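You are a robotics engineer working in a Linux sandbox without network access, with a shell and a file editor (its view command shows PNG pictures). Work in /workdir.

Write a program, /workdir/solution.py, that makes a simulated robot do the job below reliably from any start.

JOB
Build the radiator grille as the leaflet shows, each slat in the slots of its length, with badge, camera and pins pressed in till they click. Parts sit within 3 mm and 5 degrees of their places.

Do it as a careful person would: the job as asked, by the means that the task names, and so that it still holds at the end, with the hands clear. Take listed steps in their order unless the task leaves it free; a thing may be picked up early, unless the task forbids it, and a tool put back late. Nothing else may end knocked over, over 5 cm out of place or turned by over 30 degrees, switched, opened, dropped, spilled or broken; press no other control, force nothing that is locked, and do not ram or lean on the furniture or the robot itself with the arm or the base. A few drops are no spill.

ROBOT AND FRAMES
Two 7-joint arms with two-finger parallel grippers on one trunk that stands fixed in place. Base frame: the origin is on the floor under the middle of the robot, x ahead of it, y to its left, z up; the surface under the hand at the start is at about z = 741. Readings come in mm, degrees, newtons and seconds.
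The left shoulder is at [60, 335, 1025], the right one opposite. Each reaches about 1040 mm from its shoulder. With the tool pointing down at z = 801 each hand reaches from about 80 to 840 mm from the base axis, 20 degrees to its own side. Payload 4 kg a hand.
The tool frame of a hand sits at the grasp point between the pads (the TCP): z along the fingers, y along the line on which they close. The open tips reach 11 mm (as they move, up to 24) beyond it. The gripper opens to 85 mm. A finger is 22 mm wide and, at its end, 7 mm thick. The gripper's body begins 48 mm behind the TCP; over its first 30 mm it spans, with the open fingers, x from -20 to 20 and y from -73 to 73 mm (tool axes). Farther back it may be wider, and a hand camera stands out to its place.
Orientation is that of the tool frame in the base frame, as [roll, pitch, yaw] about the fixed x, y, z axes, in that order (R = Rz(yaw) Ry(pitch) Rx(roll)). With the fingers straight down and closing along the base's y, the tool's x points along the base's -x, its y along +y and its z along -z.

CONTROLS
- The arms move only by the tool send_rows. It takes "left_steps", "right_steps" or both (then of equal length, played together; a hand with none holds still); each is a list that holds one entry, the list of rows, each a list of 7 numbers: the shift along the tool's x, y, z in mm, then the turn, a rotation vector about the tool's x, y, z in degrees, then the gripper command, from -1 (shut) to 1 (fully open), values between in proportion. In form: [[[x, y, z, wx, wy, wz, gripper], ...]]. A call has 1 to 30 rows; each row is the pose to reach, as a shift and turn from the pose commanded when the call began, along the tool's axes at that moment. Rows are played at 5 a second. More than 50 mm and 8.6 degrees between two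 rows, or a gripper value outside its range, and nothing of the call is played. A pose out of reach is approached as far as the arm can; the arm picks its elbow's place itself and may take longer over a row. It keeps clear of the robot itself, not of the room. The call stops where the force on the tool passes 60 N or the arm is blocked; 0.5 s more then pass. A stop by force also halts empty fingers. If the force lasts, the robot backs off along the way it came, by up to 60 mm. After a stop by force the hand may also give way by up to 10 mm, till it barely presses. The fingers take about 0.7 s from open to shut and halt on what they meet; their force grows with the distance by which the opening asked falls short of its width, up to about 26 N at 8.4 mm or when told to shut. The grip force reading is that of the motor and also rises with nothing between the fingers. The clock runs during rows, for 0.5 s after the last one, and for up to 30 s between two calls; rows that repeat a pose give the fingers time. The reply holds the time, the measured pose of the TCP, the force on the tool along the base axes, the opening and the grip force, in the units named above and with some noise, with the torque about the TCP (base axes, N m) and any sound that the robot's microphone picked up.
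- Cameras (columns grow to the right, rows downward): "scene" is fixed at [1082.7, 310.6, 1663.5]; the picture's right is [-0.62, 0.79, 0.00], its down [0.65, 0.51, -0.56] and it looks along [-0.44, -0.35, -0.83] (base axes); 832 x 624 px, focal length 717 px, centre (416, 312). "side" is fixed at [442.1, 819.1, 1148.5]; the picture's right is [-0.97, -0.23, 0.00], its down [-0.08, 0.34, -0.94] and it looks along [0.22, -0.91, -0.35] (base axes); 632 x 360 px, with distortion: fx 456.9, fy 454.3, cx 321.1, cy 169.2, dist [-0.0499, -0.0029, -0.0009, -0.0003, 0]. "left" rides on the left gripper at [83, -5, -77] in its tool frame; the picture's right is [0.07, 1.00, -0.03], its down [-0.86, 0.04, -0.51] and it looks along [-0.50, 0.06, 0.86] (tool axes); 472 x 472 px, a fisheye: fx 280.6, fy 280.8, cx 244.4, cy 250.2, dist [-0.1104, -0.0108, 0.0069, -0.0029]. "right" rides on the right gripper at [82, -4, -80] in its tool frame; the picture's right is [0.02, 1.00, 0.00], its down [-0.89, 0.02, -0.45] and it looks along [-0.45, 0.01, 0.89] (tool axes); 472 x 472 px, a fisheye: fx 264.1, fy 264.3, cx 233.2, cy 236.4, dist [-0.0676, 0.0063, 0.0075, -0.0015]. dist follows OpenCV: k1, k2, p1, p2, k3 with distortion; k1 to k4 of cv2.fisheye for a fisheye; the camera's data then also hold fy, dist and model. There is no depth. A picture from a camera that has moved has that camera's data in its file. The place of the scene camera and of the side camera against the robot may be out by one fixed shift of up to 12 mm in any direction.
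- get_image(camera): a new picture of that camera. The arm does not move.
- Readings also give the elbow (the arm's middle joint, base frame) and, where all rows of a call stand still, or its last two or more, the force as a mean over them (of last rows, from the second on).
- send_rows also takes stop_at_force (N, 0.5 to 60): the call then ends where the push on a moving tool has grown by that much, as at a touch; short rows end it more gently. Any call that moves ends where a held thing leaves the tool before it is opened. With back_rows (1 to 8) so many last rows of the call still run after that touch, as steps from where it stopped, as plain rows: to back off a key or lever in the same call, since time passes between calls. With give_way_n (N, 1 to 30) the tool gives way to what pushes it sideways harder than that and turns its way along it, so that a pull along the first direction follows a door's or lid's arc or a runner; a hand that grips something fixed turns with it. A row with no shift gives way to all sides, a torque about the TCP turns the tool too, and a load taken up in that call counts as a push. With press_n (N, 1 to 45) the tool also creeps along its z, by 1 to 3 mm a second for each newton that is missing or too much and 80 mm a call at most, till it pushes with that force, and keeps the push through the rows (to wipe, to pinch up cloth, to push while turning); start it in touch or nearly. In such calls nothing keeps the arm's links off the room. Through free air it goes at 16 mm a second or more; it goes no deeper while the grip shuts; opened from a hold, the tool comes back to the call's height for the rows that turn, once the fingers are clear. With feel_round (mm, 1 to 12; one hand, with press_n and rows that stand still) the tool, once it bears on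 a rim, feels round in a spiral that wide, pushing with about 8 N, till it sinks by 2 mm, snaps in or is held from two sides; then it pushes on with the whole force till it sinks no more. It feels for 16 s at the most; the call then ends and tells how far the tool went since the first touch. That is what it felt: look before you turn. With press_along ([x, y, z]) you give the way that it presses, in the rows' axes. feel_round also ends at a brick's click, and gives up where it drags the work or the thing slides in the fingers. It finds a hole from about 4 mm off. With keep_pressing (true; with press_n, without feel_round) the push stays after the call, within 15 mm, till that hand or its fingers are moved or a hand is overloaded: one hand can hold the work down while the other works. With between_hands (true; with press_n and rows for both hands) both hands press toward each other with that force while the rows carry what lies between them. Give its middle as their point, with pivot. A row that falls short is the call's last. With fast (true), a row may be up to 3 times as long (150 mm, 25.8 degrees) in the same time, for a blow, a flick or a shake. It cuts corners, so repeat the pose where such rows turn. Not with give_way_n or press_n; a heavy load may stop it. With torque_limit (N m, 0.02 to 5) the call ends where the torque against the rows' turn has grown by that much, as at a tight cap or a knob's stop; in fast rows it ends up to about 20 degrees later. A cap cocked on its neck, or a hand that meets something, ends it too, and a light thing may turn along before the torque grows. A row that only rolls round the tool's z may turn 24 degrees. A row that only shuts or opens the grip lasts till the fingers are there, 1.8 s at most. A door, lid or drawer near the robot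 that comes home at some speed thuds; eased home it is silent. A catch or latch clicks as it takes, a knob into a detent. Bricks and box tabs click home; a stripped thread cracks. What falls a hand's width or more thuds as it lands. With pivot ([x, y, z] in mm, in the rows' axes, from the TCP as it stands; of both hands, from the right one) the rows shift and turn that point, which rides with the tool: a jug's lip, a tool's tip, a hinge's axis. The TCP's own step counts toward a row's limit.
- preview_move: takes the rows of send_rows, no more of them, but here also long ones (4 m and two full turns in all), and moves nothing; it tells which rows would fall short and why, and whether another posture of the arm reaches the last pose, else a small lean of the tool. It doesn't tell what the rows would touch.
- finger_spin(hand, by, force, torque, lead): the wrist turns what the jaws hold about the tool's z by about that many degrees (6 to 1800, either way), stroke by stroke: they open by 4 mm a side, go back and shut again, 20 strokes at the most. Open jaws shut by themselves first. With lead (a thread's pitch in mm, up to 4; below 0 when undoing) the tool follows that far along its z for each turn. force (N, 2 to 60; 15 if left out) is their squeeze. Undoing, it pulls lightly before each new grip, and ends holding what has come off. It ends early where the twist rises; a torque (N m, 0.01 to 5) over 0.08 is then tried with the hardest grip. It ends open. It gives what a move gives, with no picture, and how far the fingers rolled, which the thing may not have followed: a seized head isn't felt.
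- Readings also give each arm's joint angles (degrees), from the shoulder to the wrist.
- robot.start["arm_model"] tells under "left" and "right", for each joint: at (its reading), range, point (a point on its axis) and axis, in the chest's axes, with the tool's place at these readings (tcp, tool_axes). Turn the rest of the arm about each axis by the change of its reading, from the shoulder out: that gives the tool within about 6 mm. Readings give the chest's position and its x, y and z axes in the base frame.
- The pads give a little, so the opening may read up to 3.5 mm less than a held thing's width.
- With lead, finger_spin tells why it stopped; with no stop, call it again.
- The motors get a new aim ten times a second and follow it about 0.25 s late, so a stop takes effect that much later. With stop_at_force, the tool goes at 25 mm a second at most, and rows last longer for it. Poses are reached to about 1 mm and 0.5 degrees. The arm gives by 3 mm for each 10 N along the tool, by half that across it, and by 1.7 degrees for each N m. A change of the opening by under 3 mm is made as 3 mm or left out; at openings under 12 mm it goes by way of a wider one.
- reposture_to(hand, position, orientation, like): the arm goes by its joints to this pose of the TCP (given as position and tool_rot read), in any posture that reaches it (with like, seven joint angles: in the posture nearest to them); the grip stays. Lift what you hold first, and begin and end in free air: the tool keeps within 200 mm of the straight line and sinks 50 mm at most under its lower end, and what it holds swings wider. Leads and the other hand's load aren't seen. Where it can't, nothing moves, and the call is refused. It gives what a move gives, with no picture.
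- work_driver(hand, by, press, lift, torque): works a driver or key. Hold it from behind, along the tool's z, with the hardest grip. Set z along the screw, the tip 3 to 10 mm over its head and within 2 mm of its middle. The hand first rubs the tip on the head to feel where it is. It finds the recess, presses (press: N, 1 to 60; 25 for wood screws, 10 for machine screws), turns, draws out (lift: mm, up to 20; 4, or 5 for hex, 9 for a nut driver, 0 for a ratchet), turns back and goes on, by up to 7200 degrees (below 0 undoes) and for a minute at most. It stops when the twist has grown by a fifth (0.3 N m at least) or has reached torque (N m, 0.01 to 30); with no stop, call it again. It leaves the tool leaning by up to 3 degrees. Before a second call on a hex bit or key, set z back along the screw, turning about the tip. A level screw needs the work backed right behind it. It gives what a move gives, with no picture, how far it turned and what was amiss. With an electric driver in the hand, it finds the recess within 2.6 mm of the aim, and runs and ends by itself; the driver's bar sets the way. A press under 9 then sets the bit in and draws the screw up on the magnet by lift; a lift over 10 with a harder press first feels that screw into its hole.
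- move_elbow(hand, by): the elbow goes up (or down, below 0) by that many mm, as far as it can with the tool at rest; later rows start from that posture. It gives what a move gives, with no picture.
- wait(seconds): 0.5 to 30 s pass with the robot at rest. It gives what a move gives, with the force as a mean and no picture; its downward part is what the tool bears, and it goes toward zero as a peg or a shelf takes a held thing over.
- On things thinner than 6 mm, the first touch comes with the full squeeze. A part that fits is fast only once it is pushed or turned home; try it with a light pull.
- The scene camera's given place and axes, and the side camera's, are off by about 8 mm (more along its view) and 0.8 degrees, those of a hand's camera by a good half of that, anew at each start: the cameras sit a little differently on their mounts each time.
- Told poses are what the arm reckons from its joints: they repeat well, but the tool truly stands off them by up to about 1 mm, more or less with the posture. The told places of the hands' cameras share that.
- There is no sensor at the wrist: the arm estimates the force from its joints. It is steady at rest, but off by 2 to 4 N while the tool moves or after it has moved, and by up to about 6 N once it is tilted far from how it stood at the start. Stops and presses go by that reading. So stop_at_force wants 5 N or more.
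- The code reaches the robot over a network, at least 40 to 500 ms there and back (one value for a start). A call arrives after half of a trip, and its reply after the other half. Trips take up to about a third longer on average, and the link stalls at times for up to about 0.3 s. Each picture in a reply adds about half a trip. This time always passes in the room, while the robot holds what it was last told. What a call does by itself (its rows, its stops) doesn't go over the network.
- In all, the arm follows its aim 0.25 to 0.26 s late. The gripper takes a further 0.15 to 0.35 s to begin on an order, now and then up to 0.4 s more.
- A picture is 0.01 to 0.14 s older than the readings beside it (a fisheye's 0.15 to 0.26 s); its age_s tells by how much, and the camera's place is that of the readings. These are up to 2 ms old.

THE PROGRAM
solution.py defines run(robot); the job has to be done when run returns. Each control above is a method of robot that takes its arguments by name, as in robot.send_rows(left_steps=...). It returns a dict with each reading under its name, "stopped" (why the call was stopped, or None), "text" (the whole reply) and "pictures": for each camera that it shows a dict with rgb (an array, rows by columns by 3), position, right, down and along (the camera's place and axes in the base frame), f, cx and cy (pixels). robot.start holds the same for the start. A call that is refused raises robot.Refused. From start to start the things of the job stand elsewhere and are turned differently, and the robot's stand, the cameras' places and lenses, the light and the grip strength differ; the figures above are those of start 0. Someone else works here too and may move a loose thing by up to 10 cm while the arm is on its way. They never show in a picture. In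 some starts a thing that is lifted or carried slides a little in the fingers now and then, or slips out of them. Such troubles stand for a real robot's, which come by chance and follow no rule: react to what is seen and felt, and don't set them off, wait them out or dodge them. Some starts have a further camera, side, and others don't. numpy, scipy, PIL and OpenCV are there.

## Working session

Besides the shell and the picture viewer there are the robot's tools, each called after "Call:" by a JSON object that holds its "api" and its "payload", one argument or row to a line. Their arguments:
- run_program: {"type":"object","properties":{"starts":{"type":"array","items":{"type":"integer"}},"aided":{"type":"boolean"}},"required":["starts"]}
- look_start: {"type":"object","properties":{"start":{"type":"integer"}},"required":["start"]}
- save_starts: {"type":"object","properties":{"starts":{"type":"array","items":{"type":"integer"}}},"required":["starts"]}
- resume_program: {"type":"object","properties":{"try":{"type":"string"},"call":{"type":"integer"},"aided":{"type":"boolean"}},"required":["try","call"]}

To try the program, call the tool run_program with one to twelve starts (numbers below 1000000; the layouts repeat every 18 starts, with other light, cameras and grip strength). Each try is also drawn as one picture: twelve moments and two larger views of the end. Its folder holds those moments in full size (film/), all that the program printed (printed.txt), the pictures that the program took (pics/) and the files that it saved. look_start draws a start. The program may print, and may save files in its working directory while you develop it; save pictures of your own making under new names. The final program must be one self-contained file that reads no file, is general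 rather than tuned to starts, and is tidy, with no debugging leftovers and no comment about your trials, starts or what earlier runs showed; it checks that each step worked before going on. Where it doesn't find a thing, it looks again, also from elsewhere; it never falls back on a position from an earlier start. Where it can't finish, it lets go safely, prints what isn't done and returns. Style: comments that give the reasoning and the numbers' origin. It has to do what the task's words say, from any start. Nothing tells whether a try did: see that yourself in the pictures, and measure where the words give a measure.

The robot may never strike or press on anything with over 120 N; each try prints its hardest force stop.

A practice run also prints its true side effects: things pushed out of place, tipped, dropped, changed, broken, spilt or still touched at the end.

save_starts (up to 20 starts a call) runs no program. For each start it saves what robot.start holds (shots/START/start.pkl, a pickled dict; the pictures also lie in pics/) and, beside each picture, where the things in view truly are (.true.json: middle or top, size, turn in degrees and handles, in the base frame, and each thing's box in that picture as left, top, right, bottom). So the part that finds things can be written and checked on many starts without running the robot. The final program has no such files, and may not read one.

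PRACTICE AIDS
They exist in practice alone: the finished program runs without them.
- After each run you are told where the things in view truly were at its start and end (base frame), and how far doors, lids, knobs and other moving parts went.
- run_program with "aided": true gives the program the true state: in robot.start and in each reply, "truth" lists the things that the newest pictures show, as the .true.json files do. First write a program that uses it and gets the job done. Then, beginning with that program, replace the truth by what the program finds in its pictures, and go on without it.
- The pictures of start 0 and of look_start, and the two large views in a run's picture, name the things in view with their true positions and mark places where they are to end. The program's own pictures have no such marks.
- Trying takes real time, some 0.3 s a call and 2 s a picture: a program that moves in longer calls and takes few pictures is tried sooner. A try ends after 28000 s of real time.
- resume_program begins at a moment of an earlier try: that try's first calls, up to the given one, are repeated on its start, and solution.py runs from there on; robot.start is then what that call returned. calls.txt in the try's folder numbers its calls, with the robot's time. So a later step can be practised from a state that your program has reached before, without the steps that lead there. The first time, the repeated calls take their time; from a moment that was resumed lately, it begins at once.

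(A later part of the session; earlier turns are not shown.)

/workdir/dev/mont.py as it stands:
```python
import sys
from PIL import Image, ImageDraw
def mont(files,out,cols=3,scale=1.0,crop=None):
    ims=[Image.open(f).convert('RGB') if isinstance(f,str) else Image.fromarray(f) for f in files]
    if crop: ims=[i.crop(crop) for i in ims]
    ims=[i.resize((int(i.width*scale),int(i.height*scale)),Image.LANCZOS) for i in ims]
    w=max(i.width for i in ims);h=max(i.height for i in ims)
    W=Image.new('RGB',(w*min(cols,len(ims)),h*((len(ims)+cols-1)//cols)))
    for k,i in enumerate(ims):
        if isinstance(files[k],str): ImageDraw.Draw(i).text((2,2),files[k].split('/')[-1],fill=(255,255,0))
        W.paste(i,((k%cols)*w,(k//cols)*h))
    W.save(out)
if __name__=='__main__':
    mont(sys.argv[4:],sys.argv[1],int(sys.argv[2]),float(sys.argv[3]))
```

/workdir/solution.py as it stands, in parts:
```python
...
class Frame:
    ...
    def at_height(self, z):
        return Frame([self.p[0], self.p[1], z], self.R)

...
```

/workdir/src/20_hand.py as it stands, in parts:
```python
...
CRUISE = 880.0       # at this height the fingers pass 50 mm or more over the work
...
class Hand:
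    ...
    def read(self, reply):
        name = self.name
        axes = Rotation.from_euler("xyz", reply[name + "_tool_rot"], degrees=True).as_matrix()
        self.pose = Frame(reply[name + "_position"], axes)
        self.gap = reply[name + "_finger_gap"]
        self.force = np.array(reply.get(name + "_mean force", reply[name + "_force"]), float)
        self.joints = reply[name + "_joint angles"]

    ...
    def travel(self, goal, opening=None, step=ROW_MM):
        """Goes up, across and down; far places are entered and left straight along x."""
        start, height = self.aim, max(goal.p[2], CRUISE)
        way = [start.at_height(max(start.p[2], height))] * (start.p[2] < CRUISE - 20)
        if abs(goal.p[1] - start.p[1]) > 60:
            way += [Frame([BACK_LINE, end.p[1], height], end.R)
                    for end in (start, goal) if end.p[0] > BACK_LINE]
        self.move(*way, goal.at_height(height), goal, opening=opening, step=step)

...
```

```bash
cd /workdir && cat src/70_job.py dev/spy.py dev/resume.py dev/build.py
```

```text
# ----------------------------------------------------------------------------------------------
# The job
# ----------------------------------------------------------------------------------------------

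LEANS = (15, 20, 25, 30, 35, 40, 45)
CARRY = 20.0         # mm a row with a part in the hand: if it slips, it isn't thrown far
ROUNDS = 14          # tries at one seat, the steps of a recovery included


def pinch(width, lowest, ahead=0.0, lean=15.0, yaw=0.0):
    """The tool's pose, in a level frame, that has the fingers' lowest corner at this height."""
    axes = tool_axes(0, lean)
    tips = np.array([ahead, 0, lowest + PAD_HALF * abs(axes[2, 0])])
    return Frame([0, 0, 0], turn(yaw)) * Frame(tips - axes[:, 2] * tip_length(width), axes)


class Job:
    def __init__(self, robot):
        self.robot = robot
        self.hands = [Hand(robot, "left"), Hand(robot, "right")]
        self.seats = leaflet_steps()
        self.scene = Scene(self.hands, self.seats)
        self.shifts = itertools.cycle((0, 45, -45))      # each new search looks from elsewhere

    def begin(self):
        for hand in self.hands:
            hand.face_forward()
            hand.park()
        for _ in range(3):
            try:
                return self.scene.survey(next(self.shifts))
            except Failed as trouble:
                print(f"Looking again: {trouble}.")
        raise Failed("the work isn't found")

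    def build(self):
        for seat in self.seats:
            for _ in range(ROUNDS):
                if seat.filled:
                    break
                try:
                    self.attempt(seat)
                except (Failed, self.robot.Refused) as trouble:
                    print(f"{seat.kind}: {trouble}; trying again.")
                    note("TROUBLE", trouble)
                    self.clear_hands()
            if not seat.filled:
                raise Failed(f"the {seat.kind} couldn't be fitted")
            self.scene.mishap = None
            note(checkpoint(self))

    def attempt(self, seat):
        """Fills the seat, or takes the next step toward having its part stand ready."""
        scene = self.scene
        if seat.kind == "surround":
            return self.fit_surround(seat)
        thing = scene.choose(seat)
        if not thing:
            return scene.scan(next(self.shifts))
        if thing.awkward or thing.rest != UPRIGHT:
            return self.make_ready(thing)
        return self.fit_part(seat, thing)

    def use(self, hand):
        """Gets the other hand out of this one's way."""
        other = next(other for other in self.hands if other is not hand)
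        other.park()
        return other

    def clear_hands(self):
        """Sets down what a hand still holds, and parks both."""
        for hand in self.hands:
            try:
                if hand.holds():
                    self.put_aside(hand)
            except Failed as trouble:
                print(f"While clearing the {hand.name} hand: {trouble}.")
            if hand.opening == 0 and not hand.holds():
                hand.release()
            hand.park()

    # -- one part into its seat ----------------------------------------------------------------

    def grip_on(self, kind, lean, yaw=0.0):
        return pinch(*np.multiply(GRIPS[kind], self.scene.scale), lean, yaw)

    def plan(self, seat, thing):
        """The hand, and its lean and yaw on the part, that reach both the part and its seat."""
        yaws = (0, 20, -20) if thing.kind == "pin" else (0,)
        ways = [(hand, lean, yaw) for hand in self.hands for lean in LEANS for yaw in yaws
                if all(hand.reaches(pose * self.grip_on(thing.kind, lean, yaw))
                       for pose in (thing.place, self.scene.pose_of(hand, seat)))]
        if not ways:
            thing.awkward = True
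            raise Failed("no hand reaches both the part and its seat")
        return min(ways, key=lambda way: way[1] + abs(way[2]) / 5
                   + 6 * (way[0].side * thing.place.p[1] < 0))

    def fit_part(self, seat, thing):
        scene, kind = self.scene, seat.kind
        if not thing.sure:
            thing.place = Frame(thing.place.p, turn(wrap(thing.place.yaw, 180)))
        hand, lean, yaw = self.plan(seat, thing)
        self.use(hand)
        before, target = scene.sight(hand, seat, hand.base.yaw + yaw, lean)
        seen = scene.inspect(hand, thing, thing.place.yaw + yaw, lean)
        change = thing.place.inverse() * seen.place
        if (seen.kind, seen.rest, seen.awkward) != (kind, UPRIGHT, False):
            raise Failed("from close by the part looks different")
        if norm(change.p) > 12 or abs(change.yaw) > 12:
            raise Failed("the part has been moved")
        grip = self.grip_on(kind, lean, yaw)
        self.take(hand, seen, seen.place * grip, GRIPS[kind][0] * scene.scale)
        try:
            self.deliver(hand, seat, grip.inverse(), target)
            if kind in ROUND:
                seat.filled = self.press_home(hand, kind, target, grip)
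        except Dropped as trouble:
            print(f"{kind}: {trouble}.")
            scene.mishap = hand.pose.p
            hand.release()
        else:
            seat.filled |= kind not in ROUND
        if seat.filled and kind in ROUND:
            return
        hand.travel(before.tool, OPEN)
        after = hand.look()
        seat.filled = seat.filled and scene.shows_seated([after], seat)
        if not seat.filled:
            stray = scene.stray(before, after)
            note("LOST", kind, tr(scene.mishap if scene.mishap is not None else target.p, kind))
            if stray:
                self.fetch_out(stray)
            else:
                scene.scan(next(self.shifts))

    def take(self, hand, thing, pose, width):
        """Shuts the fingers on a part that stands free, and checks that they hold it."""
        hand.move(pose.moved(35 * UP), opening=width + 9)
        hand.feel(pose, step=4)
        if hand.pose.p[2] > pose.p[2] + 3:
            hand.rise(40)
            thing.awkward = thing not in self.scene.racked()
            raise Failed("the fingers met something on the way down")
        self.scene.things.remove(thing)
        hand.grip(0)
        note("grip", hand.gap, width, hand.pose.p - pose.p)
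        if abs(hand.gap - width) > 3:
            hand.grip(width + 9)
            hand.rise(40)
            self.scene.things.append(thing)
            raise Failed("the fingers didn't shut on the part")

    def deliver(self, hand, seat, held, target):
        """Carries the part round the base to its gate, and from there into its seat."""
        scene, kind = self.scene, seat.kind
        # Its foot passes 4 mm over the seated slats, or over the seated pins once there are any.
        height = scene.table + (49 if kind in ROUND else 42) * scene.scale
        start = (hand.aim * held).at_height(height)
        gate = Frame(hand.base(seat.gate * scene.scale), target.R).at_height(height)
        way = [start, *(Frame(spot, target.R).at_height(height)
                        for spot in scene.way_round(start.p, gate.p)), gate]
        hand.move(start * held.inverse(), step=10)
        for tries in range(3):
            hand.move(*(pose * held.inverse() for pose in way[1:]), step=CARRY)
            held = self.check_hold(hand, kind, held)
            over, goal = (pose * held.inverse() for pose in (target.at_height(height), target))
            hand.move(over, step=CARRY)
            if self.insert(hand, kind, goal, search=tries > 0):
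                return hand.release()
            hand.rise(over.p[2] - hand.pose.p[2])
            way = [None, gate]
        raise Failed("it doesn't go into its seat")

    def check_hold(self, hand, kind, held):
        """The part's pose in the hand: as it was gripped, unless a picture shows that it has slid."""
        view, scale = hand.look(), self.scene.scale
        guess = hand.pose * held
        still = Fit([view], SHAPES[kind], guess, scale, (0.3, 0.5, 0.2, 0, 0.3, 0.3), (1.5, 1))
        # Between flat pads it can only shift along x and z, and turn about y.
        slid = Fit([view], SHAPES[kind], guess, scale, (5, 0.5, 3, 0, 6, 0.3), (7, 4, 2, 1))
        note("HOLD", guess.inverse() * still.pose, still.score, guess.inverse() * slid.pose, tool_angles((guess.inverse() * slid.pose).R @ FINGERS_DOWN)[1], slid.score, guess.p, tr(guess.p + 10 * UP))
        if slid.score > still.score + 0.12:
            return hand.pose.inverse() * slid.pose
        return held

    def insert(self, hand, kind, goal, search):
        """Lowers the held part into its slot or hole; tells whether it went in."""
        depth = (stem(kind) if kind in ROUND else -SLOT_FLOOR) * self.scene.scale
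        hand.move(goal.moved((depth + 3) * UP), step=CARRY)
        hand.feel(goal.moved(-UP), step=1.5)
        note("INSERT", hand.pose.p - goal.p)
        if kind not in ROUND:
            return hand.pose.p[2] - goal.p[2] < 2.5
        # A stem that has found its hole sinks 5 mm freely; a pin's barb then takes about 9 N.
        if hand.pose.p[2] - goal.p[2] < depth - 2.5:
            hand.press(17)
        elif search:
            hand.press(17, feel_round=4)
        note("PUSHED", hand.pose.p - goal.p)
        return hand.pose.p[2] - goal.p[2] < depth / 2

    def press_home(self, hand, kind, target, grip):
        """Presses with the shut fingertips' edge till the part clicks or its top is fully down."""
        crown = target([0, 0, tallness(kind) * self.scene.scale])
        axes = (target * grip).R
        home = Frame(crown - axes @ [1 - PAD_HALF, 0, TIP], axes)
        for slant in (0.12, 0.2, 0.05, 0.15):
            clicks = hand.clicks
            hand.move(home.moved(30 * UP), opening=0)
            hand.move(home.moved(14 * UP), step=10)
            hand.feel(home.moved(-4 * UP))
            proud = hand.pose.p[2] - home.p[2]
            if -2.5 < proud < 10:
                hand.press(45, slant)
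            left = hand.pose.p[2] - home.p[2]
            note("PRESS", proud, hand.pose.p - home.p, hand.force)
            hand.rise(35)
            if not -2.5 < proud < 10:
                return False
            if hand.clicks > clicks or max(proud, left + 0.5) < 1.2:
                return True
        return False

    # -- the surround, with both hands ---------------------------------------------------------

    def fit_surround(self, seat):
        scene, scale = self.scene, self.scene.scale
        if not scene.surround:
            return scene.scan(next(self.shifts))
        lies, scene.surround = scene.surround, None
        width = GRIPS["surround"][0] * scale
        ends = {hand: Frame([0, hand.side * 170.5 * scale, 0]) for hand in self.hands}
        grips = {hand: end * self.grip_on("surround", 15) for hand, end in ends.items()}
        poses = {}
        for hand in self.hands:
            hand.park()
        for hand, end in ends.items():
            view = hand.look_at(lies(0.85 * end.p + [15, 0, 0]), lies.yaw)
            fit = Fit([view], SURROUND, lies, scale, (3, 3, 0, 0, 0, 0.3))
            note("SUR", fit.pose, fit.score, tr(lies.p, "surround"))
            if fit.score < 0.4:
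                raise Failed("it isn't where it was")
            poses[hand] = fit.pose
        for hand in self.hands:
            hand.move((poses[hand] * grips[hand]).moved(35 * UP), opening=width + 12)
        for hand in self.hands:
            hand.feel(poses[hand] * grips[hand], step=4)
        scene.mishap = lies.p
        try:
            self.grip_both(0)
            if any(abs(hand.gap - width) > 3 for hand in self.hands):
                raise Failed("the fingers didn't shut on both its ends")
            grips = {hand: poses[hand].inverse() * hand.aim for hand in self.hands}
            targets = {hand: scene.pose_of(hand, seat) for hand in self.hands}
            height = max(scene.table + 44 * scale, lies.p[2] + 20)
            self.carry_both(grips, {hand: poses[hand].at_height(height) for hand in poses}, 10)
            self.carry_both(grips, {hand: targets[hand].at_height(height) for hand in poses}, 15)
            self.carry_both(grips, {hand: targets[hand].moved(-2 * UP) for hand in poses}, 2,
                            stop_at_force=12)
            note("LAID", [(hand.pose.p - (targets[hand] * grips[hand]).p).round(1).tolist() for hand in poses])
        except Failed:
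            for hand in self.hands:
                if hand.holds():
                    hand.feel(hand.aim.at_height(scene.table + TIP))
            raise
        finally:
            self.grip_both(width + 6)
            for hand in self.hands:
                hand.rise(40)
        views = [hand.look_at(targets[hand](0.7 * end.p), hand.base.yaw) for hand, end in ends.items()]
        seat.filled = all([scene.shows_seated([view], seat) for view in views])

    def grip_both(self, opening):
        for hand in self.hands:
            hand.opening = opening
        play({hand: [hand.aim] * 3 for hand in self.hands})

    def carry_both(self, grips, goals, step, **options):
        """Moves what both hands hold to its goal, which each hand reckons in its own way."""
        flip = Frame([0, 0, 0], FINGERS_DOWN)
        ways = {hand: (hand.aim * grips[hand].inverse() * flip, goals[hand] * flip) for hand in grips}
        distance = max(norm((goals[hand] * grips[hand]).p - hand.aim.p) for hand in grips)
        angle = max(norm(tool_angles(a.R) - tool_angles(b.R)) for a, b in ways.values())
        parts = [*shares(distance, angle, step, True), 1, 1]
        trouble = play({hand: [blend(*way, share) * flip * grips[hand] for share in parts]
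                        for hand, way in ways.items()}, **options)
        if trouble and not options:
            raise Failed(f"the hands didn't get there ({trouble})")

    # -- parts that have fallen ----------------------------------------------------------------

    def nearest_hand(self, spot):
        hand = min(self.hands, key=lambda hand: norm(hand.shoulder - spot))
        self.use(hand)
        return hand

    def make_ready(self, thing):
        """Brings a part that doesn't stand free and upright one step nearer to that."""
        scene = self.scene
        hand, awkward = self.nearest_hand(thing.place.p), thing.awkward and thing.sure
        thing = scene.inspect(hand, thing)
        if thing.rest == UPRIGHT and not (thing.awkward or awkward):
            return
        # The hand's yaw for righting it: a head has to point away, a slat's top to the other hand.
        heading = wrap(thing.place.yaw + 180 * (thing.rest[1] == -90 * hand.side))
        if thing.rest == ON_HEAD:
            heading = 0
        handy = abs(heading) < 60 and norm(thing.place.p - scene.free_spot(hand, thing)) < 45
        if thing.awkward or thing.rest == UPRIGHT or not handy:
            self.fetch_out(thing, -heading if thing.kind else 0)
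        elif thing.kind in ROUND:
            self.return_to_rack(hand, thing, heading)
        else:
            self.hand_over(hand, thing, heading)

    def fetch_out(self, thing, by=0.0):
        """Takes a thing anyhow, as deep as the fingers get, and puts it aside turned by so much."""
        scene = self.scene
        hand = self.nearest_hand(thing.place.p)
        yaw, width = wrap(thing.place.yaw, 180), min(thing.width * scene.scale, 60)
        for ahead, aside, room in ((0, 0, 10), (0, 0, 26), (15, 5, 18), (-15, -5, 18)):
            place = Frame(thing.place.p, turn(yaw)).at_height(scene.table) * Frame([ahead, aside, 0])
            poses = [place * pinch(width, 1.5, 0, lean) for lean in (0, 8, *LEANS)]
            pose = next((pose for pose in poses if hand.reaches(pose) and scene.has_room(pose)), None)
            if not pose:
                continue
            hand.travel(pose.moved(65 * scene.scale * UP), width + room)
            if hand.feel(pose, 8, step=3):
                hand.move(hand.pose.moved(1.5 * UP))
            hand.grip(0)
            note("FETCH", hand.pose.p - pose.p, hand.gap)
            if hand.holds():
                scene.things = [other for other in scene.things if other is not thing]
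                return self.put_aside(hand, np.clip(wrap(yaw + by), -135, 135) - yaw)
            hand.release()
        scene.things = [other for other in scene.things if other is not thing]
        raise Failed("the fingers get no hold of the fallen part")

    def put_aside(self, hand, by=0.0):
        """Sets what the hand holds down on a free spot, by touch."""
        scene = self.scene
        spot, axes = scene.free_spot(hand), turn(by) @ hand.aim.R
        down = Frame(spot - axes[:, 2] * tip_length(hand.gap), axes)
        try:
            if hand.pose.p[2] < CRUISE - 20 and hand.feel(hand.aim.at_height(CRUISE - 20), 12, 5):
                hand.release()
                raise Failed("what the fingers hold is stuck")
            hand.travel(down.moved(50 * UP), step=CARRY)
            hand.feel(down, 8, step=3)
        finally:
            scene.mishap = hand.pose.p
        hand.grip(hand.gap + 14)
        hand.rise(45)
        scene.things.append(Thing(None, Frame(spot)))

    def hand_over(self, giver, thing, heading):
        """Stands a lying slat or bar up. One hand can roll only 45 degrees near the table, so the
        two meet in a V: one holds it by foot and top, the other takes it by its sides."""
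        scene, scale, kind = self.scene, self.scene.scale, thing.kind
        taker = self.use(giver)
        thickness, width = tallness(kind) * scale + 1, GRIPS[kind][0] * scale
        place = Frame(thing.place.p, turn(heading))
        lying = place * Frame([0, giver.side * thickness / 2, width / 2], turn(0, 0, 90 * giver.side))
        # The pads are 22 mm wide, so 14 mm to either side of the middle leaves 6 mm between them.
        pose = place * pinch(thickness, max(1.5, width - 20), 14, 0)
        grip = pinch(width, GRIPS[kind][1] * scale, -14)
        self.take(giver, thing, pose, thickness)
        scene.mishap = pose.p
        meeting = Frame([500, 150 * giver.side, scene.table + 110], turn(0, 0, 45 * giver.side))
        giver.travel(meeting * lying.inverse() * pose, step=CARRY)
        scene.mishap = meeting.p
        goal = taker.base * giver.base.inverse() * meeting * grip
        taker.travel(goal * Frame([0, 0, -70]), width + 14)
        taker.move(goal * Frame([0, 0, -25]))
        taker.feel(goal, step=3)
        taker.grip(0)
        note("HANDOVER", taker.pose.p - goal.p, taker.gap, width)
        keeper, other = (taker, giver) if abs(taker.gap - width) < 3 else (giver, taker)
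        other.grip(other.gap + 12)
        other.move(other.aim * Frame([0, 0, -70]), step=10)
        other.park()
        keeper.move(Frame(keeper.aim.p, grip.R if keeper is taker else FINGERS_DOWN))
        self.put_aside(keeper)

    def return_to_rack(self, hand, thing, heading):
        raise Failed("not yet")


def run(robot):
    job = Job(robot)
    try:
        job.begin()
        job.build()
    except (Failed, robot.Refused) as trouble:
        print(f"Stopping: {trouble}.")
    try:
        job.clear_hands()
    except (Failed, robot.Refused) as trouble:
        print(f"The hands may not be clear: {trouble}.")
    missing = [seat.kind for seat in job.seats if not seat.filled]
    print("Not fitted: " + ", ".join(missing) if missing else "The grille is built.")
    note(verdict(job))


# ---- development harness (not part of the final program) ----
import pickle as _pickle, traceback as _tb, time as _time
_F = None
_CALLS = []
def note(*a):
    global _F
    if _F is None: _F = open('notes.txt', 'w')
    f = lambda v: (np.round(v, 2).tolist() if isinstance(v, (np.ndarray, float, np.floating)) else
                   f'<{np.round(v.p, 2).tolist()} {v.yaw:.2f}>' if isinstance(v, Frame) else v)
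    print(f'[{len(_CALLS)}]', *map(f, a), file=_F, flush=True)
class _Spy:
    def __init__(s, robot):
        s._r = robot; s.start = robot.start; s.Refused = robot.Refused; s.truth = robot.start.get('truth')
    def __getattr__(s, name):
        def call(**kw):
            try: r = getattr(s._r, name)(**kw)
            except s._r.Refused as e:
                _CALLS.append((name, kw, {'refused': str(e)})); note('REFUSED', name, e); raise
            k = dict(r); k['pictures'] = {c: {a: b for a, b in p.items() if a != 'rgb'} for c, p in (r.get('pictures') or {}).items()}
            _CALLS.append((name, kw, k))
            if r.get('truth') and name == 'get_image': s.truth = r['truth']
            ex = {a: b for a, b in r.items() if a not in s.start and 'allow' not in a and 'mean force' not in a and a not in ('taken', 'truth')}
            ex = {a: b for a, b in ex.items() if not a.startswith('stopped in') and a != 'stops so far'}
            if ex or r.get('stopped'): note('  reply', (r.get('stopped') or '').split(';')[0].replace('the force on the tool changed by as much as was asked', 'touch'), ex or '')
            return r
        return call
_ROBOT = []
def tr(p, kind=''):
    T = _ROBOT[0].truth or [] if _ROBOT else []
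    if isinstance(T, dict): T = T['things']
    T = [t for t in T if kind in t['name']]
    if T:
        t = min(T, key=lambda t: norm(np.array(t['centre']) - p)); return t['name'], t['centre'], t['yaw'], t['tilt'], t['foot_top_z'][0]
_STATES = {}
def checkpoint(job):
    sc = job.scene; F = lambda f: f and (f.p, f.R); T = lambda ts: [(t.kind, F(t.place), t.rest, t.likeness, t.width) for t in ts]
    _STATES[len(_CALLS)] = dict(things=T(sc.things), surround=F(sc.surround), filled=[s.filled for s in job.seats], opening={h.name: h.opening for h in job.hands})
    if 'grey' not in _STATES: _STATES['grey'] = np.packbits(np.abs(sc.chart.layer(8)[GREY]) > .4)
    _pickle.dump(dict(table=sc.table, S=sc.scale, rough=F(sc.base), sockets=T(sc.sockets), base={h.name: F(h.base) for h in job.hands}, corr={h.name: F(h.correction) for h in job.hands}, at=_STATES), open('state.pkl', 'wb'))
    return 'CHECKPOINT %d' % sum(s.filled for s in job.seats)
def verdict(job):
    """end pictures for judging"""
    if job.scene.base is None: return
    for h in job.hands:
        h.look_from(h.base([-45, 70 * h.side, 215]), h.base.yaw, 15)
        h.look_from(h.base([-260, 60 * h.side, 130]), h.base.yaw, 55); h.park()
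    return 'END'
_run = run
def run(robot):
    t = _time.process_time()
    _ROBOT[:] = [_Spy(robot)]
    try: _run(_ROBOT[0])
    except Exception: note(_tb.format_exc()); print('CRASH', _tb.format_exc()[-300:])
    finally:
        note('cpu', _time.process_time() - t)
        if not hasattr(robot, 'replay_marker') or robot.replay_marker is not True:
            _pickle.dump((dict(robot.start, pictures={}), _CALLS), open('log.pkl', 'wb'))
def saved(robot,call):
    import base64,pickle
    model,st=pickle.loads(base64.b64decode(_SAVED)); robot.start=dict(robot.start,arm_model=model); st=pickle.loads(st)
    job=Job(robot); sc=job.scene; at=st['at'][max(k for k in st['at'] if k!='grey' and k<=call)]
    def T(ts):
        out=[]
        for k,f,r,l,w in ts: t=Thing(k,Frame(*f),r,l); t.width=w; out.append(t)
        return out
    for h in job.hands: h.correction=Frame(*st['corr'][h.name]); h.base=Frame(*st['base'][h.name]); h.opening=at['opening'][h.name]
    sc.table,sc.scale,sc.base,sc.sockets,sc.things=st['table'],st['S'],Frame(*st['rough']),T(st['sockets']),T(at['things'])
    sc.surround=at['surround'] and Frame(*at['surround'])
    for s,f in zip(job.seats,at['filled']): s.filled=f
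    sc.chart=Chart([],sc.table,TABLE_AREA,2); sh=sc.chart.points.shape[:2]
    sc.chart.layers[8]=np.array([np.unpackbits(st['at']['grey'])[:sh[0]*sh[1]].reshape(sh)]*4,np.float32)
    return job
import sys,glob,re
def source(extra=None,final=False):
    s=''.join(open(f).read() for f in sorted(glob.glob('/workdir/src/*.py')))
    if final: return ''.join(l for l in s.splitlines(True) if not re.match(r'\s*note\(',l)).rstrip()+'\n'
    if extra:
        s+=open(extra).read()
        if len(sys.argv)>2:
            import pickle,base64
            d='/workdir/runs/'+sys.argv[2]; start=pickle.load(open(d+'/log.pkl','rb'))[0]
            s+='\n_SAVED=%r\n'%base64.b64encode(pickle.dumps((start['arm_model'],open(d+'/state.pkl','rb').read())))
            s+=open('/workdir/dev/resume.py').read()
    return s+open('/workdir/dev/spy.py').read()
if __name__=='__main__':
    a=sys.argv[1] if len(sys.argv)>1 else None
    s=source(None,True) if a=='final' else source(a)
    compile(s,'solution.py','exec'); open('/workdir/solution.py','w').write(s); print(len(s.splitlines()),'lines')
```

```bash
cd /workdir && cat dev/lib.py dev/drops.py; ls runs
```

```text
"""offline: the program's names, plus loading of runs"""
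import sys,os,glob,pickle,json,time
sys.path.insert(0,'/workdir/dev')
from build import source
from mont import mont
_p=f'/tmp/sol_{os.getpid()}.py'; open(_p,'w').write(source().replace('_run = run','_run = globals().get("run")'))
exec(compile(open(_p).read(),_p,'exec'))
from PIL import Image
np.set_printoptions(suppress=True,linewidth=170,precision=2)
_F=sys.stdout
class Replay:
    replay_marker=True
    class Refused(Exception): pass
    class End(BaseException): pass
    def __init__(s,d):
        s.d=d if d.startswith('/') else '/workdir/runs/'+d
        s.start,s.calls=pickle.load(open(s.d+'/log.pkl','rb')); s.i=0
        fs=sorted((f for f in glob.glob(s.d+'/pics/*.png') if not os.path.basename(f).startswith('000_')),key=lambda f:int(os.path.basename(f).split('_')[0]))
        idx=[i for i,c in enumerate(s.calls) if c[0]=='get_image']
        s.files=dict(zip(idx,fs[len(fs)-len(idx):] if len(fs)>len(idx) else fs))
    def reply(s,i):
        n,kw,r=s.calls[i]
        if n=='get_image':
            r=dict(r,pictures={c:dict(p,rgb=np.array(Image.open(s.files[i]).convert('RGB'))) for c,p in r['pictures'].items()})
        return r
    def __getattr__(s,name):
        def call(**kw):
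            if s.i>=len(s.calls) or s.calls[s.i][0]!=name: raise s.End(f'replay ends at {s.i}')
            s.i+=1
            r=s.reply(s.i-1)
            if 'refused' in r: raise s.Refused(r['refused'])
            return r
        return call
def load(d,upto=10**9,only=None):
    """hands and {call number: View}"""
    r=Replay(d); H={n:Hand(r,n) for n in('left','right')}; V={}
    for i,(n,kw,rep) in enumerate(r.calls[:upto]):
        if n=='get_image' and kw['camera'] in H:
            if only is not None and i+1 not in only and len(H[kw['camera']].mounts)>10: continue
            r.i=i; V[i+1]=H[kw['camera']].look(); V[i+1].truth=rep.get('truth')
        elif 'left_position' in rep:
            for h in H.values(): h.read(rep)
    return r,H,V
def truth(start):
    d={}
    for f in glob.glob(f'/workdir/shots/{start%18}/pics/*.true.json'):
        for t in json.load(open(f))['things']: d[(t['name'],tuple(t['centre']))]=t
    return list(d.values())
def top(view,frame,box,res=.2,gamma=.6,ticks=10,axes=((0,-1,0),(1,0,0))):
    """rectified picture; right=-y, up=x of the frame; box=(u0,u1,v0,v1)"""
    us=np.arange(box[0],box[1],res); vs=np.arange(box[3],box[2],-res)
    P=frame(us[None,:,None]*np.array(axes[0],float)+vs[:,None,None]*np.array(axes[1],float))
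    im=cv2.remap(view.rgb,view.project(P).astype(np.float32),None,cv2.INTER_CUBIC)
    im=(255*(im/255.)**gamma).astype(np.uint8)
    if ticks:
      for v in range(int(np.ceil(box[2]/ticks))*ticks,int(box[3])+1,ticks):
        r=int(round((box[3]-v)/res)); cv2.putText(im,str(v),(0,r+4),0,.35,(0,0,255))
        for u in range(int(np.ceil(box[0]/ticks))*ticks,int(box[1])+1,ticks):
            k=int(round((u-box[0])/res)); cv2.circle(im,(k,r),1,(0,255,255),-1); cv2.putText(im,str(u),(k-10,10),0,.35,(0,0,255))
    return im
def overlay(view,fit_or_shape,pose=None,scale=None,zoom=3,pad=15,hiders=(),gamma=.7,crop=True):
    shape=fit_or_shape
    f=find_edges(view,shape,pose,scale,1.2,hiders)
    im=cv2.resize((255*(view.rgb/255.)**gamma).astype(np.uint8),None,fx=zoom,fy=zoom,interpolation=cv2.INTER_CUBIC)
    if not len(f): return im
    P=pose(f[:,:3]*scale); uv=(view.project(P)+.5)*zoom-.5; miss=((P-f[:,3:6])*f[:,6:9]).sum(1)
    for (u,v),m,c,px in zip(uv,miss,f[:,10],f[:,9]):
        cv2.circle(im,(int(round(u)),int(round(v))),1,(0,255,0) if c>.5 and abs(m)<max(.7,1.2*px) else (255,0,0),-1)
    if not crop: return im
    a=np.maximum(uv.min(0)-pad*zoom,0).astype(int); b=(uv.max(0)+pad*zoom).astype(int)
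    return np.ascontiguousarray(im[a[1]:b[1],a[0]:b[0]])
def survey(s):
    H,V=pickle.load(open(f'/tmp/sv{s}.pkl','rb'))
    for v in V.values(): v.sheen=v.rgb[...,2]-np.float32(.45)*v.rgb[...,0]; v.toned=None
    return [v for v in V.values() if v.gap>50],np.mean([h.table for h in H.values()])
def loadrun(d,**k):
    r,H,V=load(d,**k); st=pickle.load(open(r.d+'/state.pkl','rb'))
    for n,h in H.items(): h.correction=Frame(*st['corr'][n]); h.base=Frame(*st['base'][n])
    return r,H,V,st
def measured(view,shape,pose,scale,hiders=(),reach=1.5):
    """rows: model point (3), seen point at the same height (2), mirrored to y>=0"""
    f=find_edges(view,shape,pose,scale,reach,hiders); f=f[f[:,10]>.7]
    e=pose.local(view.camera.p)/scale; q=pose.local(f[:,3:6])/scale
    q=e+(q-e)*((f[:,2]-e[2])/(q[:,2]-e[2]))[:,None]
    return np.column_stack([f[:,:3],q[:,:2]])
def fold(M): M=M.copy(); s=np.where(M[:,1]<0,-1,1); M[:,1]*=s; M[:,4]*=s; return M
def fitcircle(M,c,r=5):
    q=M[norm(M[:,:2]-c)<r][:,3:]
    return least_squares(lambda x:norm(q-x[:2])-x[2],[*c,r*.7],loss='soft_l1',f_scale=.3).x
def fitpoly(M,half,z):
    """moves the corners of a half outline onto the seen points"""
    half=np.array(half,float); M=M[np.abs(M[:,2]-z)<.01]
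    def segs(h): o=mirrored([tuple(p) for p in h]); return o,np.roll(o,-1,0)
    a,b=segs(half); t=np.clip(((M[:,None,:2]-a)*(b-a)).sum(-1)/((b-a)**2).sum(-1),0,1); d=norm(a+t[...,None]*(b-a)-M[:,None,:2]); k=d.argmin(1); ok=d.min(1)<.1; q=M[ok,3:]; k=k[ok]
    def res(x):
        h=half+x.reshape(-1,2)*np.column_stack([np.ones(len(half)),half[:,1]!=0]); a,b=segs(h); u=unit(b-a)[k]; w=q-a[k]
        return np.r_[u[:,0]*w[:,1]-u[:,1]*w[:,0],x*.3]
    return (half+least_squares(res,np.zeros(half.size),loss='soft_l1',f_scale=.3).x.reshape(-1,2)).round(1).tolist()
import pickle,glob,sys,numpy as np
for d in sorted(x for a in sys.argv[1:] for x in glob.glob('runs/'+a)):
    s,c=pickle.load(open(d+'/log.pkl','rb'))
    for i,(n,kw,r) in enumerate(c):
        if 'left the tool' in (r.get('stopped') or ''):
            h='left' if 'left hand' in r['stopped'] else 'right'
            j=i-1
            while c[j][2].get(h+'_gripper_force',9)>5: j-=1
            print(d,i+1,r['stopped'][:22],'pick',c[j][2][h+'_position'],'stop',r[h+'_position'],r.get('heard'))
            for k in range(i,min(i+8,len(c))):
                T=c[k][2].get('truth'); T=T['things'] if isinstance(T,dict) else T
                if c[k][0]=='get_image' and T:
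                    print('   ',[(t['name'],t['centre'],t['tilt']) for t in T if np.hypot(*(np.array(t['centre'])-r[h+'_position'])[:2])<110]); break
002_start0
003_start0
003_start14
003_start5
003_start7
005_start54
005_start90
006_start1
006_start13
006_start14
006_start2
006_start4
006_start5
006_start8
006_start9
007_start0
007_start13
007_start4
008_start0
008_start1
008_start13
008_start14
008_start2
008_start4
008_start5
008_start9
009_start0
009_start1
009_start14
009_start5
010_start14
010_start4
010_start9
011_start4
012_start4
013_start4
014_start0
014_start1
014_start10
014_start11
014_start12
014_start2
014_start3
014_start6
```

```bash
cd /workdir && python - <<'E'
p='src/20_hand.py'; s=open(p).read()
s=s.replace("way = [start.at_height(max(start.p[2], height))] * (start.p[2] < CRUISE - 20)","way = [start.at_height(height)] if start.p[2] < CRUISE - 20 else []")
open(p,'w').write(s)
E
python dev/build.py; rm -rf runs/014_*; python -m pyflakes solution.py 2>&1 | head
```

```text
1646 lines
python3.13: No module named pyflakes
```

Call:
{"api": "run_program", "payload": {
  "starts": [2,3],
  "aided": true
}}

```text
start 2: the program ran to its end; ended at 665 s after 321 calls; force stops 0; side effects: none; picture: runs/015_start2/film.png
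truly, at the start (base frame, mm): longest slat middle [608.0, 323.0, 761.0], turned -65.0 degrees; longest slat middle [685.0, -258.0, 761.0], turned -94.0 degrees; long slat middle [599.0, 243.0, 761.0], turned -83.0 degrees; long slat middle [497.0, -356.0, 761.0], turned -71.0 degrees; medium slat middle [523.0, -449.0, 761.0], turned 111.0 degrees; medium slat middle [653.0, -334.0, 761.0], turned 72.0 degrees; short slat middle [648.0, 388.0, 761.0], turned 62.0 degrees; short slat middle [578.0, 206.0, 761.0], turned 89.0 degrees; shortest slat middle [456.0, 181.0, 761.0], turned 103.0 degrees; shortest slat middle [818.0, -484.0, 761.0], turned 115.0 degrees; centre bar middle [513.0, 346.0, 758.0], turned -98.0 degrees; grille surround middle [524.0, -40.0, 755.0], turned -99.0 degrees; ring badge middle [713.0, 261.0, 764.0], turned -89.0 degrees; front camera middle [714.0, 205.0, 766.0], turned -89.0 degrees; push pin middle [722.0, -311.0, 769.0], turned -89.0 degrees; push pin middle [722.0, -343.0, 769.0], turned -89.0 degrees
truly, at the end (base frame, mm): longest slat middle [695.0, -18.0, 776.0], turned -89.0 degrees; longest slat middle [477.0, -282.0, 761.0], turned -89.0 degrees; long slat middle [599.0, 243.0, 761.0], turned -83.0 degrees; long slat middle [497.0, -356.0, 761.0], turned -71.0 degrees; medium slat middle [523.0, -449.0, 761.0], turned 111.0 degrees; medium slat middle [653.0, -334.0, 761.0], turned 72.0 degrees; short slat middle [648.0, 388.0, 761.0], turned 62.0 degrees; short slat middle [578.0, 206.0, 761.0], turned 89.0 degrees; shortest slat middle [456.0, 181.0, 761.0], turned 103.0 degrees; shortest slat middle [818.0, -484.0, 761.0], turned 115.0 degrees; centre bar middle [692.0, -59.0, 773.0], turned -89.0 degrees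; grille surround middle [524.0, -40.0, 755.0], turned -99.0 degrees; ring badge middle [713.0, 261.0, 764.0], turned -89.0 degrees; front camera middle [714.0, 205.0, 766.0], turned -89.0 degrees; push pin middle [722.0, -311.0, 769.0], turned -89.0 degrees; push pin middle [722.0, -343.0, 769.0], turned -89.0 degrees
centre bar: the centre bar isn't where it was; trying again.
centre bar: it doesn't go into its seat; trying again.
longest slat: it doesn't go into its seat; trying again.
longest slat: from close by the part looks different; trying again.
longest slat: from close by the part looks different; trying again.
longest slat: from close by the part looks different; trying again.
longest slat: from close by the part looks different; trying again.
longest slat: from close by the part looks different; trying again.
longest slat: from close by the part looks different; trying again.
longest slat: from close by the part looks different; trying again.
longest slat: from close by the part looks different; trying again.
longest slat: from close by the part looks different; trying again.
longest slat: from close by the part looks different; trying again.
longest slat: from close by the part looks different; trying again.
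longest slat: from close by the part looks different; trying again.
longest slat: from close by the part looks different; trying again.
Stopping: the longest slat couldn't be fitted.
Not fitted: longest slat, long slat, long slat, medium slat, medium slat, short slat, short slat, shortest slat, shortest slat, surround, pin, pin, pin, pin, pin, camera, badge

start 3: the program ran to its end; ended at 901 s after 414 calls; force stops 0; side effects: none; picture: runs/015_start3/film.png
truly, at the start (base frame, mm): longest slat middle [550.0, -322.0, 746.0], turned 101.0 degrees; longest slat middle [479.0, -292.0, 746.0], turned -70.0 degrees; long slat middle [554.0, -404.0, 746.0], turned -103.0 degrees; long slat middle [796.0, 330.0, 746.0], turned -86.0 degrees; medium slat middle [807.0, -534.0, 746.0], turned -123.0 degrees; medium slat middle [457.0, -388.0, 746.0], turned -66.0 degrees; short slat middle [647.0, 245.0, 746.0], turned -108.0 degrees; short slat middle [633.0, 157.0, 746.0], turned 118.0 degrees; shortest slat middle [816.0, 259.0, 746.0], turned -80.0 degrees; shortest slat middle [578.0, 218.0, 746.0], turned -72.0 degrees; centre bar middle [634.0, 338.0, 743.0], turned -80.0 degrees; grille surround middle [550.0, -70.0, 740.0], turned -88.0 degrees; ring badge middle [738.0, 236.0, 749.0], turned -93.0 degrees; front camera middle [736.0, 180.0, 751.0], turned -93.0 degrees; push pin middle [712.0, -336.0, 753.0], turned -93.0 degrees; push pin middle [710.0, -368.0, 753.0], turned -93.0 degrees
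truly, at the end (base frame, mm): longest slat middle [699.0, -122.0, 760.0], turned 87.0 degrees; longest slat middle [703.0, -42.0, 760.0], turned -93.0 degrees; long slat middle [702.0, -147.0, 760.0], turned -93.0 degrees; long slat middle [708.0, -17.0, 760.0], turned -93.0 degrees; medium slat middle [704.0, -173.0, 760.0], turned -93.0 degrees; medium slat middle [713.0, 8.0, 760.0], turned -93.0 degrees; short slat middle [708.0, -198.0, 760.0], turned -93.0 degrees; short slat middle [719.0, 33.0, 760.0], turned 87.0 degrees; shortest slat middle [712.0, -223.0, 760.0], turned -93.0 degrees; shortest slat middle [725.0, 58.0, 760.0], turned -93.0 degrees; centre bar middle [698.0, -81.0, 758.0], turned -93.0 degrees; grille surround middle [698.0, -82.0, 764.0], turned -93.0 degrees; ring badge middle [738.0, 236.0, 749.0], turned -93.0 degrees; front camera middle [736.0, 180.0, 751.0], turned -93.0 degrees; push pin middle [755.0, -84.0, 766.0], turned -92.0 degrees; push pin middle [662.0, 1.0, 766.0], turned -92.0 degrees
longest slat: it doesn't go into its seat; trying again.
pin: the right hand didn't get there (right hand out of reach, approached as far as the arm can); trying again.
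While clearing the right hand: the right hand didn't get there (right hand out of reach, approached as far as the arm can).
Stopping: the right hand didn't get there (right hand out of reach, approached as far as the arm can).
Not fitted: pin, pin, camera, badge
```

```bash
cd /workdir && cut -c1-330 runs/015_start2/notes.txt | head -70
```

```text
[60] base left <[744.11, -57.73, 772.39] 0.75> 1.01 0.86
[69] base right <[744.37, -58.39, 773.13] 0.70> 1.01 0.84
[70] pattern 1.0 <[722.0, -378.0, 749.44] 0.88>
[70] pattern 0.949999988079071 <[714.0, 232.0, 749.44] 0.88>
[70] pattern 0.9100000262260437 <[522.0, -42.0, 749.44] -8.00>
[70] surround [np.float64(0.9)] <[523.37, -40.28, 749.44] -8.73>
[70] stock [('shortest slat', 0, 456.0, 181.0, 0.72), ('long slat', 0, 497.0, -358.0, 0.8), ('centre bar', 0, 514.0, 344.0, 0.98), ('medium slat', 0, 522.0, -450.0, 0.82), (None, 0, 529.0, -233.0, 0.0), ('short slat', 0, 578.0, 206.0, 0.76), (None, 0, 572.0, 105.0, 0.0), ('long slat', 0, 599.0, 243.0, 0.75), ('longest slat', 0, 
[72] SIGHT centre bar left 15 <[0.13, 0.29, -0.0] -0.05> 0.93
[74] TROUBLE the centre bar isn't where it was
[101] pattern 0.9300000071525574 <[522.0, -42.0, 749.44] -8.00>
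[101] surround [np.float64(0.92)] <[523.44, -40.33, 749.44] -8.83>
[101] stock [(None, 0, 408.0, 469.0, 0.0), (None, 0, 406.0, 563.0, 0.0), (None, 0, 415.0, 96.0, 0.0), (None, 0, 424.0, -669.0, 0.0), (None, 0, 422.0, -514.0, 0.0), ('long slat', 0, 496.0, -357.0, 0.83), ('medium slat', 0, 523.0, -450.0, 0.86), ('centre bar', 0, 546.0, 434.0, 0.99), (None, 0, 541.0, -190.0, 0.0), ('short slat', 0
[103] SIGHT centre bar left 15 <[-0.02, 0.18, -0.0] -0.02> 0.95
[105] fit [np.float64(0.95), np.float64(0.61)]
[105] INSPECT centre bar <[545.5, 434.0, 749.44] -27.26> -> centre bar (0, 0) <[546.3, 432.33, 749.44] -26.19> 0.9900000095367432 ('centre bar', [547.0, 433.0, 758.0], -116.0, 0, 749.0)
[108] grip 40.8 40.88 [-0.57, 0.39, -0.02]
[111] HOLD <[0.52, -0.58, -0.07] 0.00> 0.83 <[0.89, -0.65, -1.75] 0.02> 0.93 0.89 [567.36, -60.3, 792.51] ('centre bar', [568.0, -60.0, 801.0], -89.0, 0, 792.0)
[114]   reply stopped in row 9 (left hand): touch 
[114] INSERT [-0.47, -0.09, 6.3]
[117] HOLD <[0.51, -0.58, -0.07] -0.00> 0.82 <[0.88, -0.64, -1.75] 0.02> 0.94 0.9 [568.07, -60.17, 792.61] ('centre bar', [569.0, -60.0, 802.0], -89.0, 0, 792.0)
[120]   reply stopped in row 8 (left hand): touch 
[120] INSERT [-0.47, 0.11, 6.5]
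[123] HOLD <[0.51, -0.6, -0.07] 0.00> 0.83 <[0.88, -0.64, -1.71] 0.02> 1.09 0.89 [567.68, -60.23, 791.56] ('centre bar', [569.0, -60.0, 801.0], -89.0, 0, 791.0)
[126]   reply stopped in row 9 (left hand): touch 
[126] INSERT [-0.67, -0.29, 6.2]
[127] TROUBLE it doesn't go into its seat
[131]   reply stopped in row 17 (left hand): touch 
[136] fit [np.float64(0.97), np.float64(0.61)]
[136] INSPECT None <[522.0, 474.0, 749.44] 0.00> -> centre bar (0, 0) <[521.68, 473.35, 749.44] 0.69> 0.9800000190734863 ('centre bar', [522.0, 474.0, 758.0], -89.0, 0, 749.0)
[138] SIGHT centre bar left 15 <[-0.05, 0.15, -0.0] 0.01> 0.93
[140] fit [np.float64(0.96), np.float64(0.62)]
[140] INSPECT centre bar <[521.68, 473.35, 749.44] 0.69> -> centre bar (0, 0) <[521.43, 473.18, 749.44] 0.62> 0.9800000190734863 ('centre bar', [522.0, 474.0, 758.0], -89.0, 0, 749.0)
[143] grip 41.2 40.88 [0.0, 0.08, -0.02]
[147] HOLD <[0.08, -0.72, -0.06] -0.08> 0.87 <[0.21, -0.72, -1.58] -0.08> 0.8 0.89 [566.83, -59.56, 791.55] ('centre bar', [567.0, -60.0, 800.0], -89.0, 0, 791.0)
[150] INSERT [0.36, -0.26, 0.1]
[154] SEATED? centre bar <[-0.39, -0.3, 0.0] -0.14> 0.92 ('centre bar', [692.0, -59.0, 773.0], -89.0, 0, 764.0)
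[154] CHECKPOINT 1
[158] SIGHT longest slat right 15 <[0.02, -0.08, 0.0] 0.02> 0.89
[160] fit [np.float64(0.88), np.float64(0.88)]
[160] INSPECT longest slat <[685.5, -258.75, 749.44] -3.72> -> longest slat (0, 0) <[685.1, -259.04, 749.44] -4.03> 0.8199999928474426 ('longest slat', [685.0, -258.0, 761.0], -94.0, 0, 749.0)
[163] grip 10.3 10.4 [-0.31, -0.3, -0.21]
[166] HOLD <[0.09, -0.45, -0.01] -0.18> 0.84 <[5.9, -0.42, -0.66] -0.12> 7.56 0.59 [577.32, -19.06, 791.63] ('longest slat', [578.0, -18.0, 803.0], -89.0, 1, 791.0)
[169]   reply stopped in row 8 (right hand): touch 
[169] INSERT [-0.44, 0.56, 5.89]
[172] HOLD <[0.09, -0.43, -0.01] -0.16> 0.85 <[0.22, -0.42, -0.82] -0.11> -0.12 0.81 [576.93, -19.44, 791.93] ('longest slat', [577.0, -19.0, 803.0], -89.0, 1, 791.0)
[175]   reply stopped in row 9 (right hand): touch 
[175] INSERT [-0.24, 0.16, 6.69]
[178] HOLD <[0.12, -0.43, -0.01] -0.15> 0.84 <[5.65, -0.44, -0.56] -0.13> 6.59 0.61 [576.9, -20.29, 791.93] ('longest slat', [577.0, -20.0, 803.0], -89.0, 1, 791.0)
[181]   reply stopped in row 8 (right hand): touch 
[181] INSERT [-0.34, 0.36, 5.79]
[182] TROUBLE it doesn't go into its seat
[185]   reply stopped in row 17 (right hand): touch 
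[190] SIGHT longest slat left 15 <[0.07, 0.05, 0.0] -0.04> 0.89
[192] fit [np.float64(0.96), np.float64(0.96)]
[192] INSPECT longest slat <[608.0, 322.0, 749.44] 25.80> -> longest slat (0, 0) <[607.46, 322.59, 749.44] 24.92> 0.7400000095367432 ('longest slat', [608.0, 323.0, 761.0], -65.0, 0, 749.0)
[195] grip 10.3 10.4 [0.27, 0.32, -0.21]
[198] HOLD <[-0.05, -0.52, -0.0] -0.09> 0.76 <[5.63, -0.4, -0.42] -0.06> 8.59 0.73 [577.24, -19.3, 791.6] ('longest slat', [577.0, -19.0, 803.0], -89.0, 0, 791.0)
[201]   reply stopped in row 8 (left hand): touch 
[201] INSERT [0.0, 0.02, 5.92]
[204] HOLD <[-0.04, -0.52, -0.0] -0.09> 0.76 <[5.65, -0.39, -0.34] -0.06> 8.59 0.74 [576.28, -19.49, 792.4] ('longest slat', [576.0, -19.0, 804.0], -89.0, 0, 792.0)
[207]   reply stopped in row 9 (left hand): touch 
[207] INSERT [-0.1, 0.32, 5.62]
[210] HOLD <[-0.04, -0.51, -0.0] -0.09> 0.76 <[5.39, -0.39, -0.4] -0.04> 8.17 0.71 [576.61, -18.75, 792.49] ('longest slat', [577.0, -19.0, 804.0], -90.0, 0, 792.0)
[213] INSERT [0.1, 0.02, -0.38]
[217] SEATED? longest slat <[-0.16, -0.27, -0.0] -0.03> 0.96 ('longest slat', [695.0, -18.0, 776.0], -89.0, 0, 764.0)
[217] CHECKPOINT 2
[220] SIGHT longest slat right 15 <[0.3, -0.17, -0.0] 0.00> 0.91
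[222] fit [np.float64(0.88), np.float64(0.88)]
[222] INSPECT long slat <[496.5, -356.75, 749.44] 19.11> -> long slat (0, 0) <[497.11, -356.84, 749.44] 18.61> 0.7900000214576721 ('long slat', [497.0, -356.0, 761.0], -71.0, 0, 749.0)
[222] TROUBLE from close by the part looks different
```

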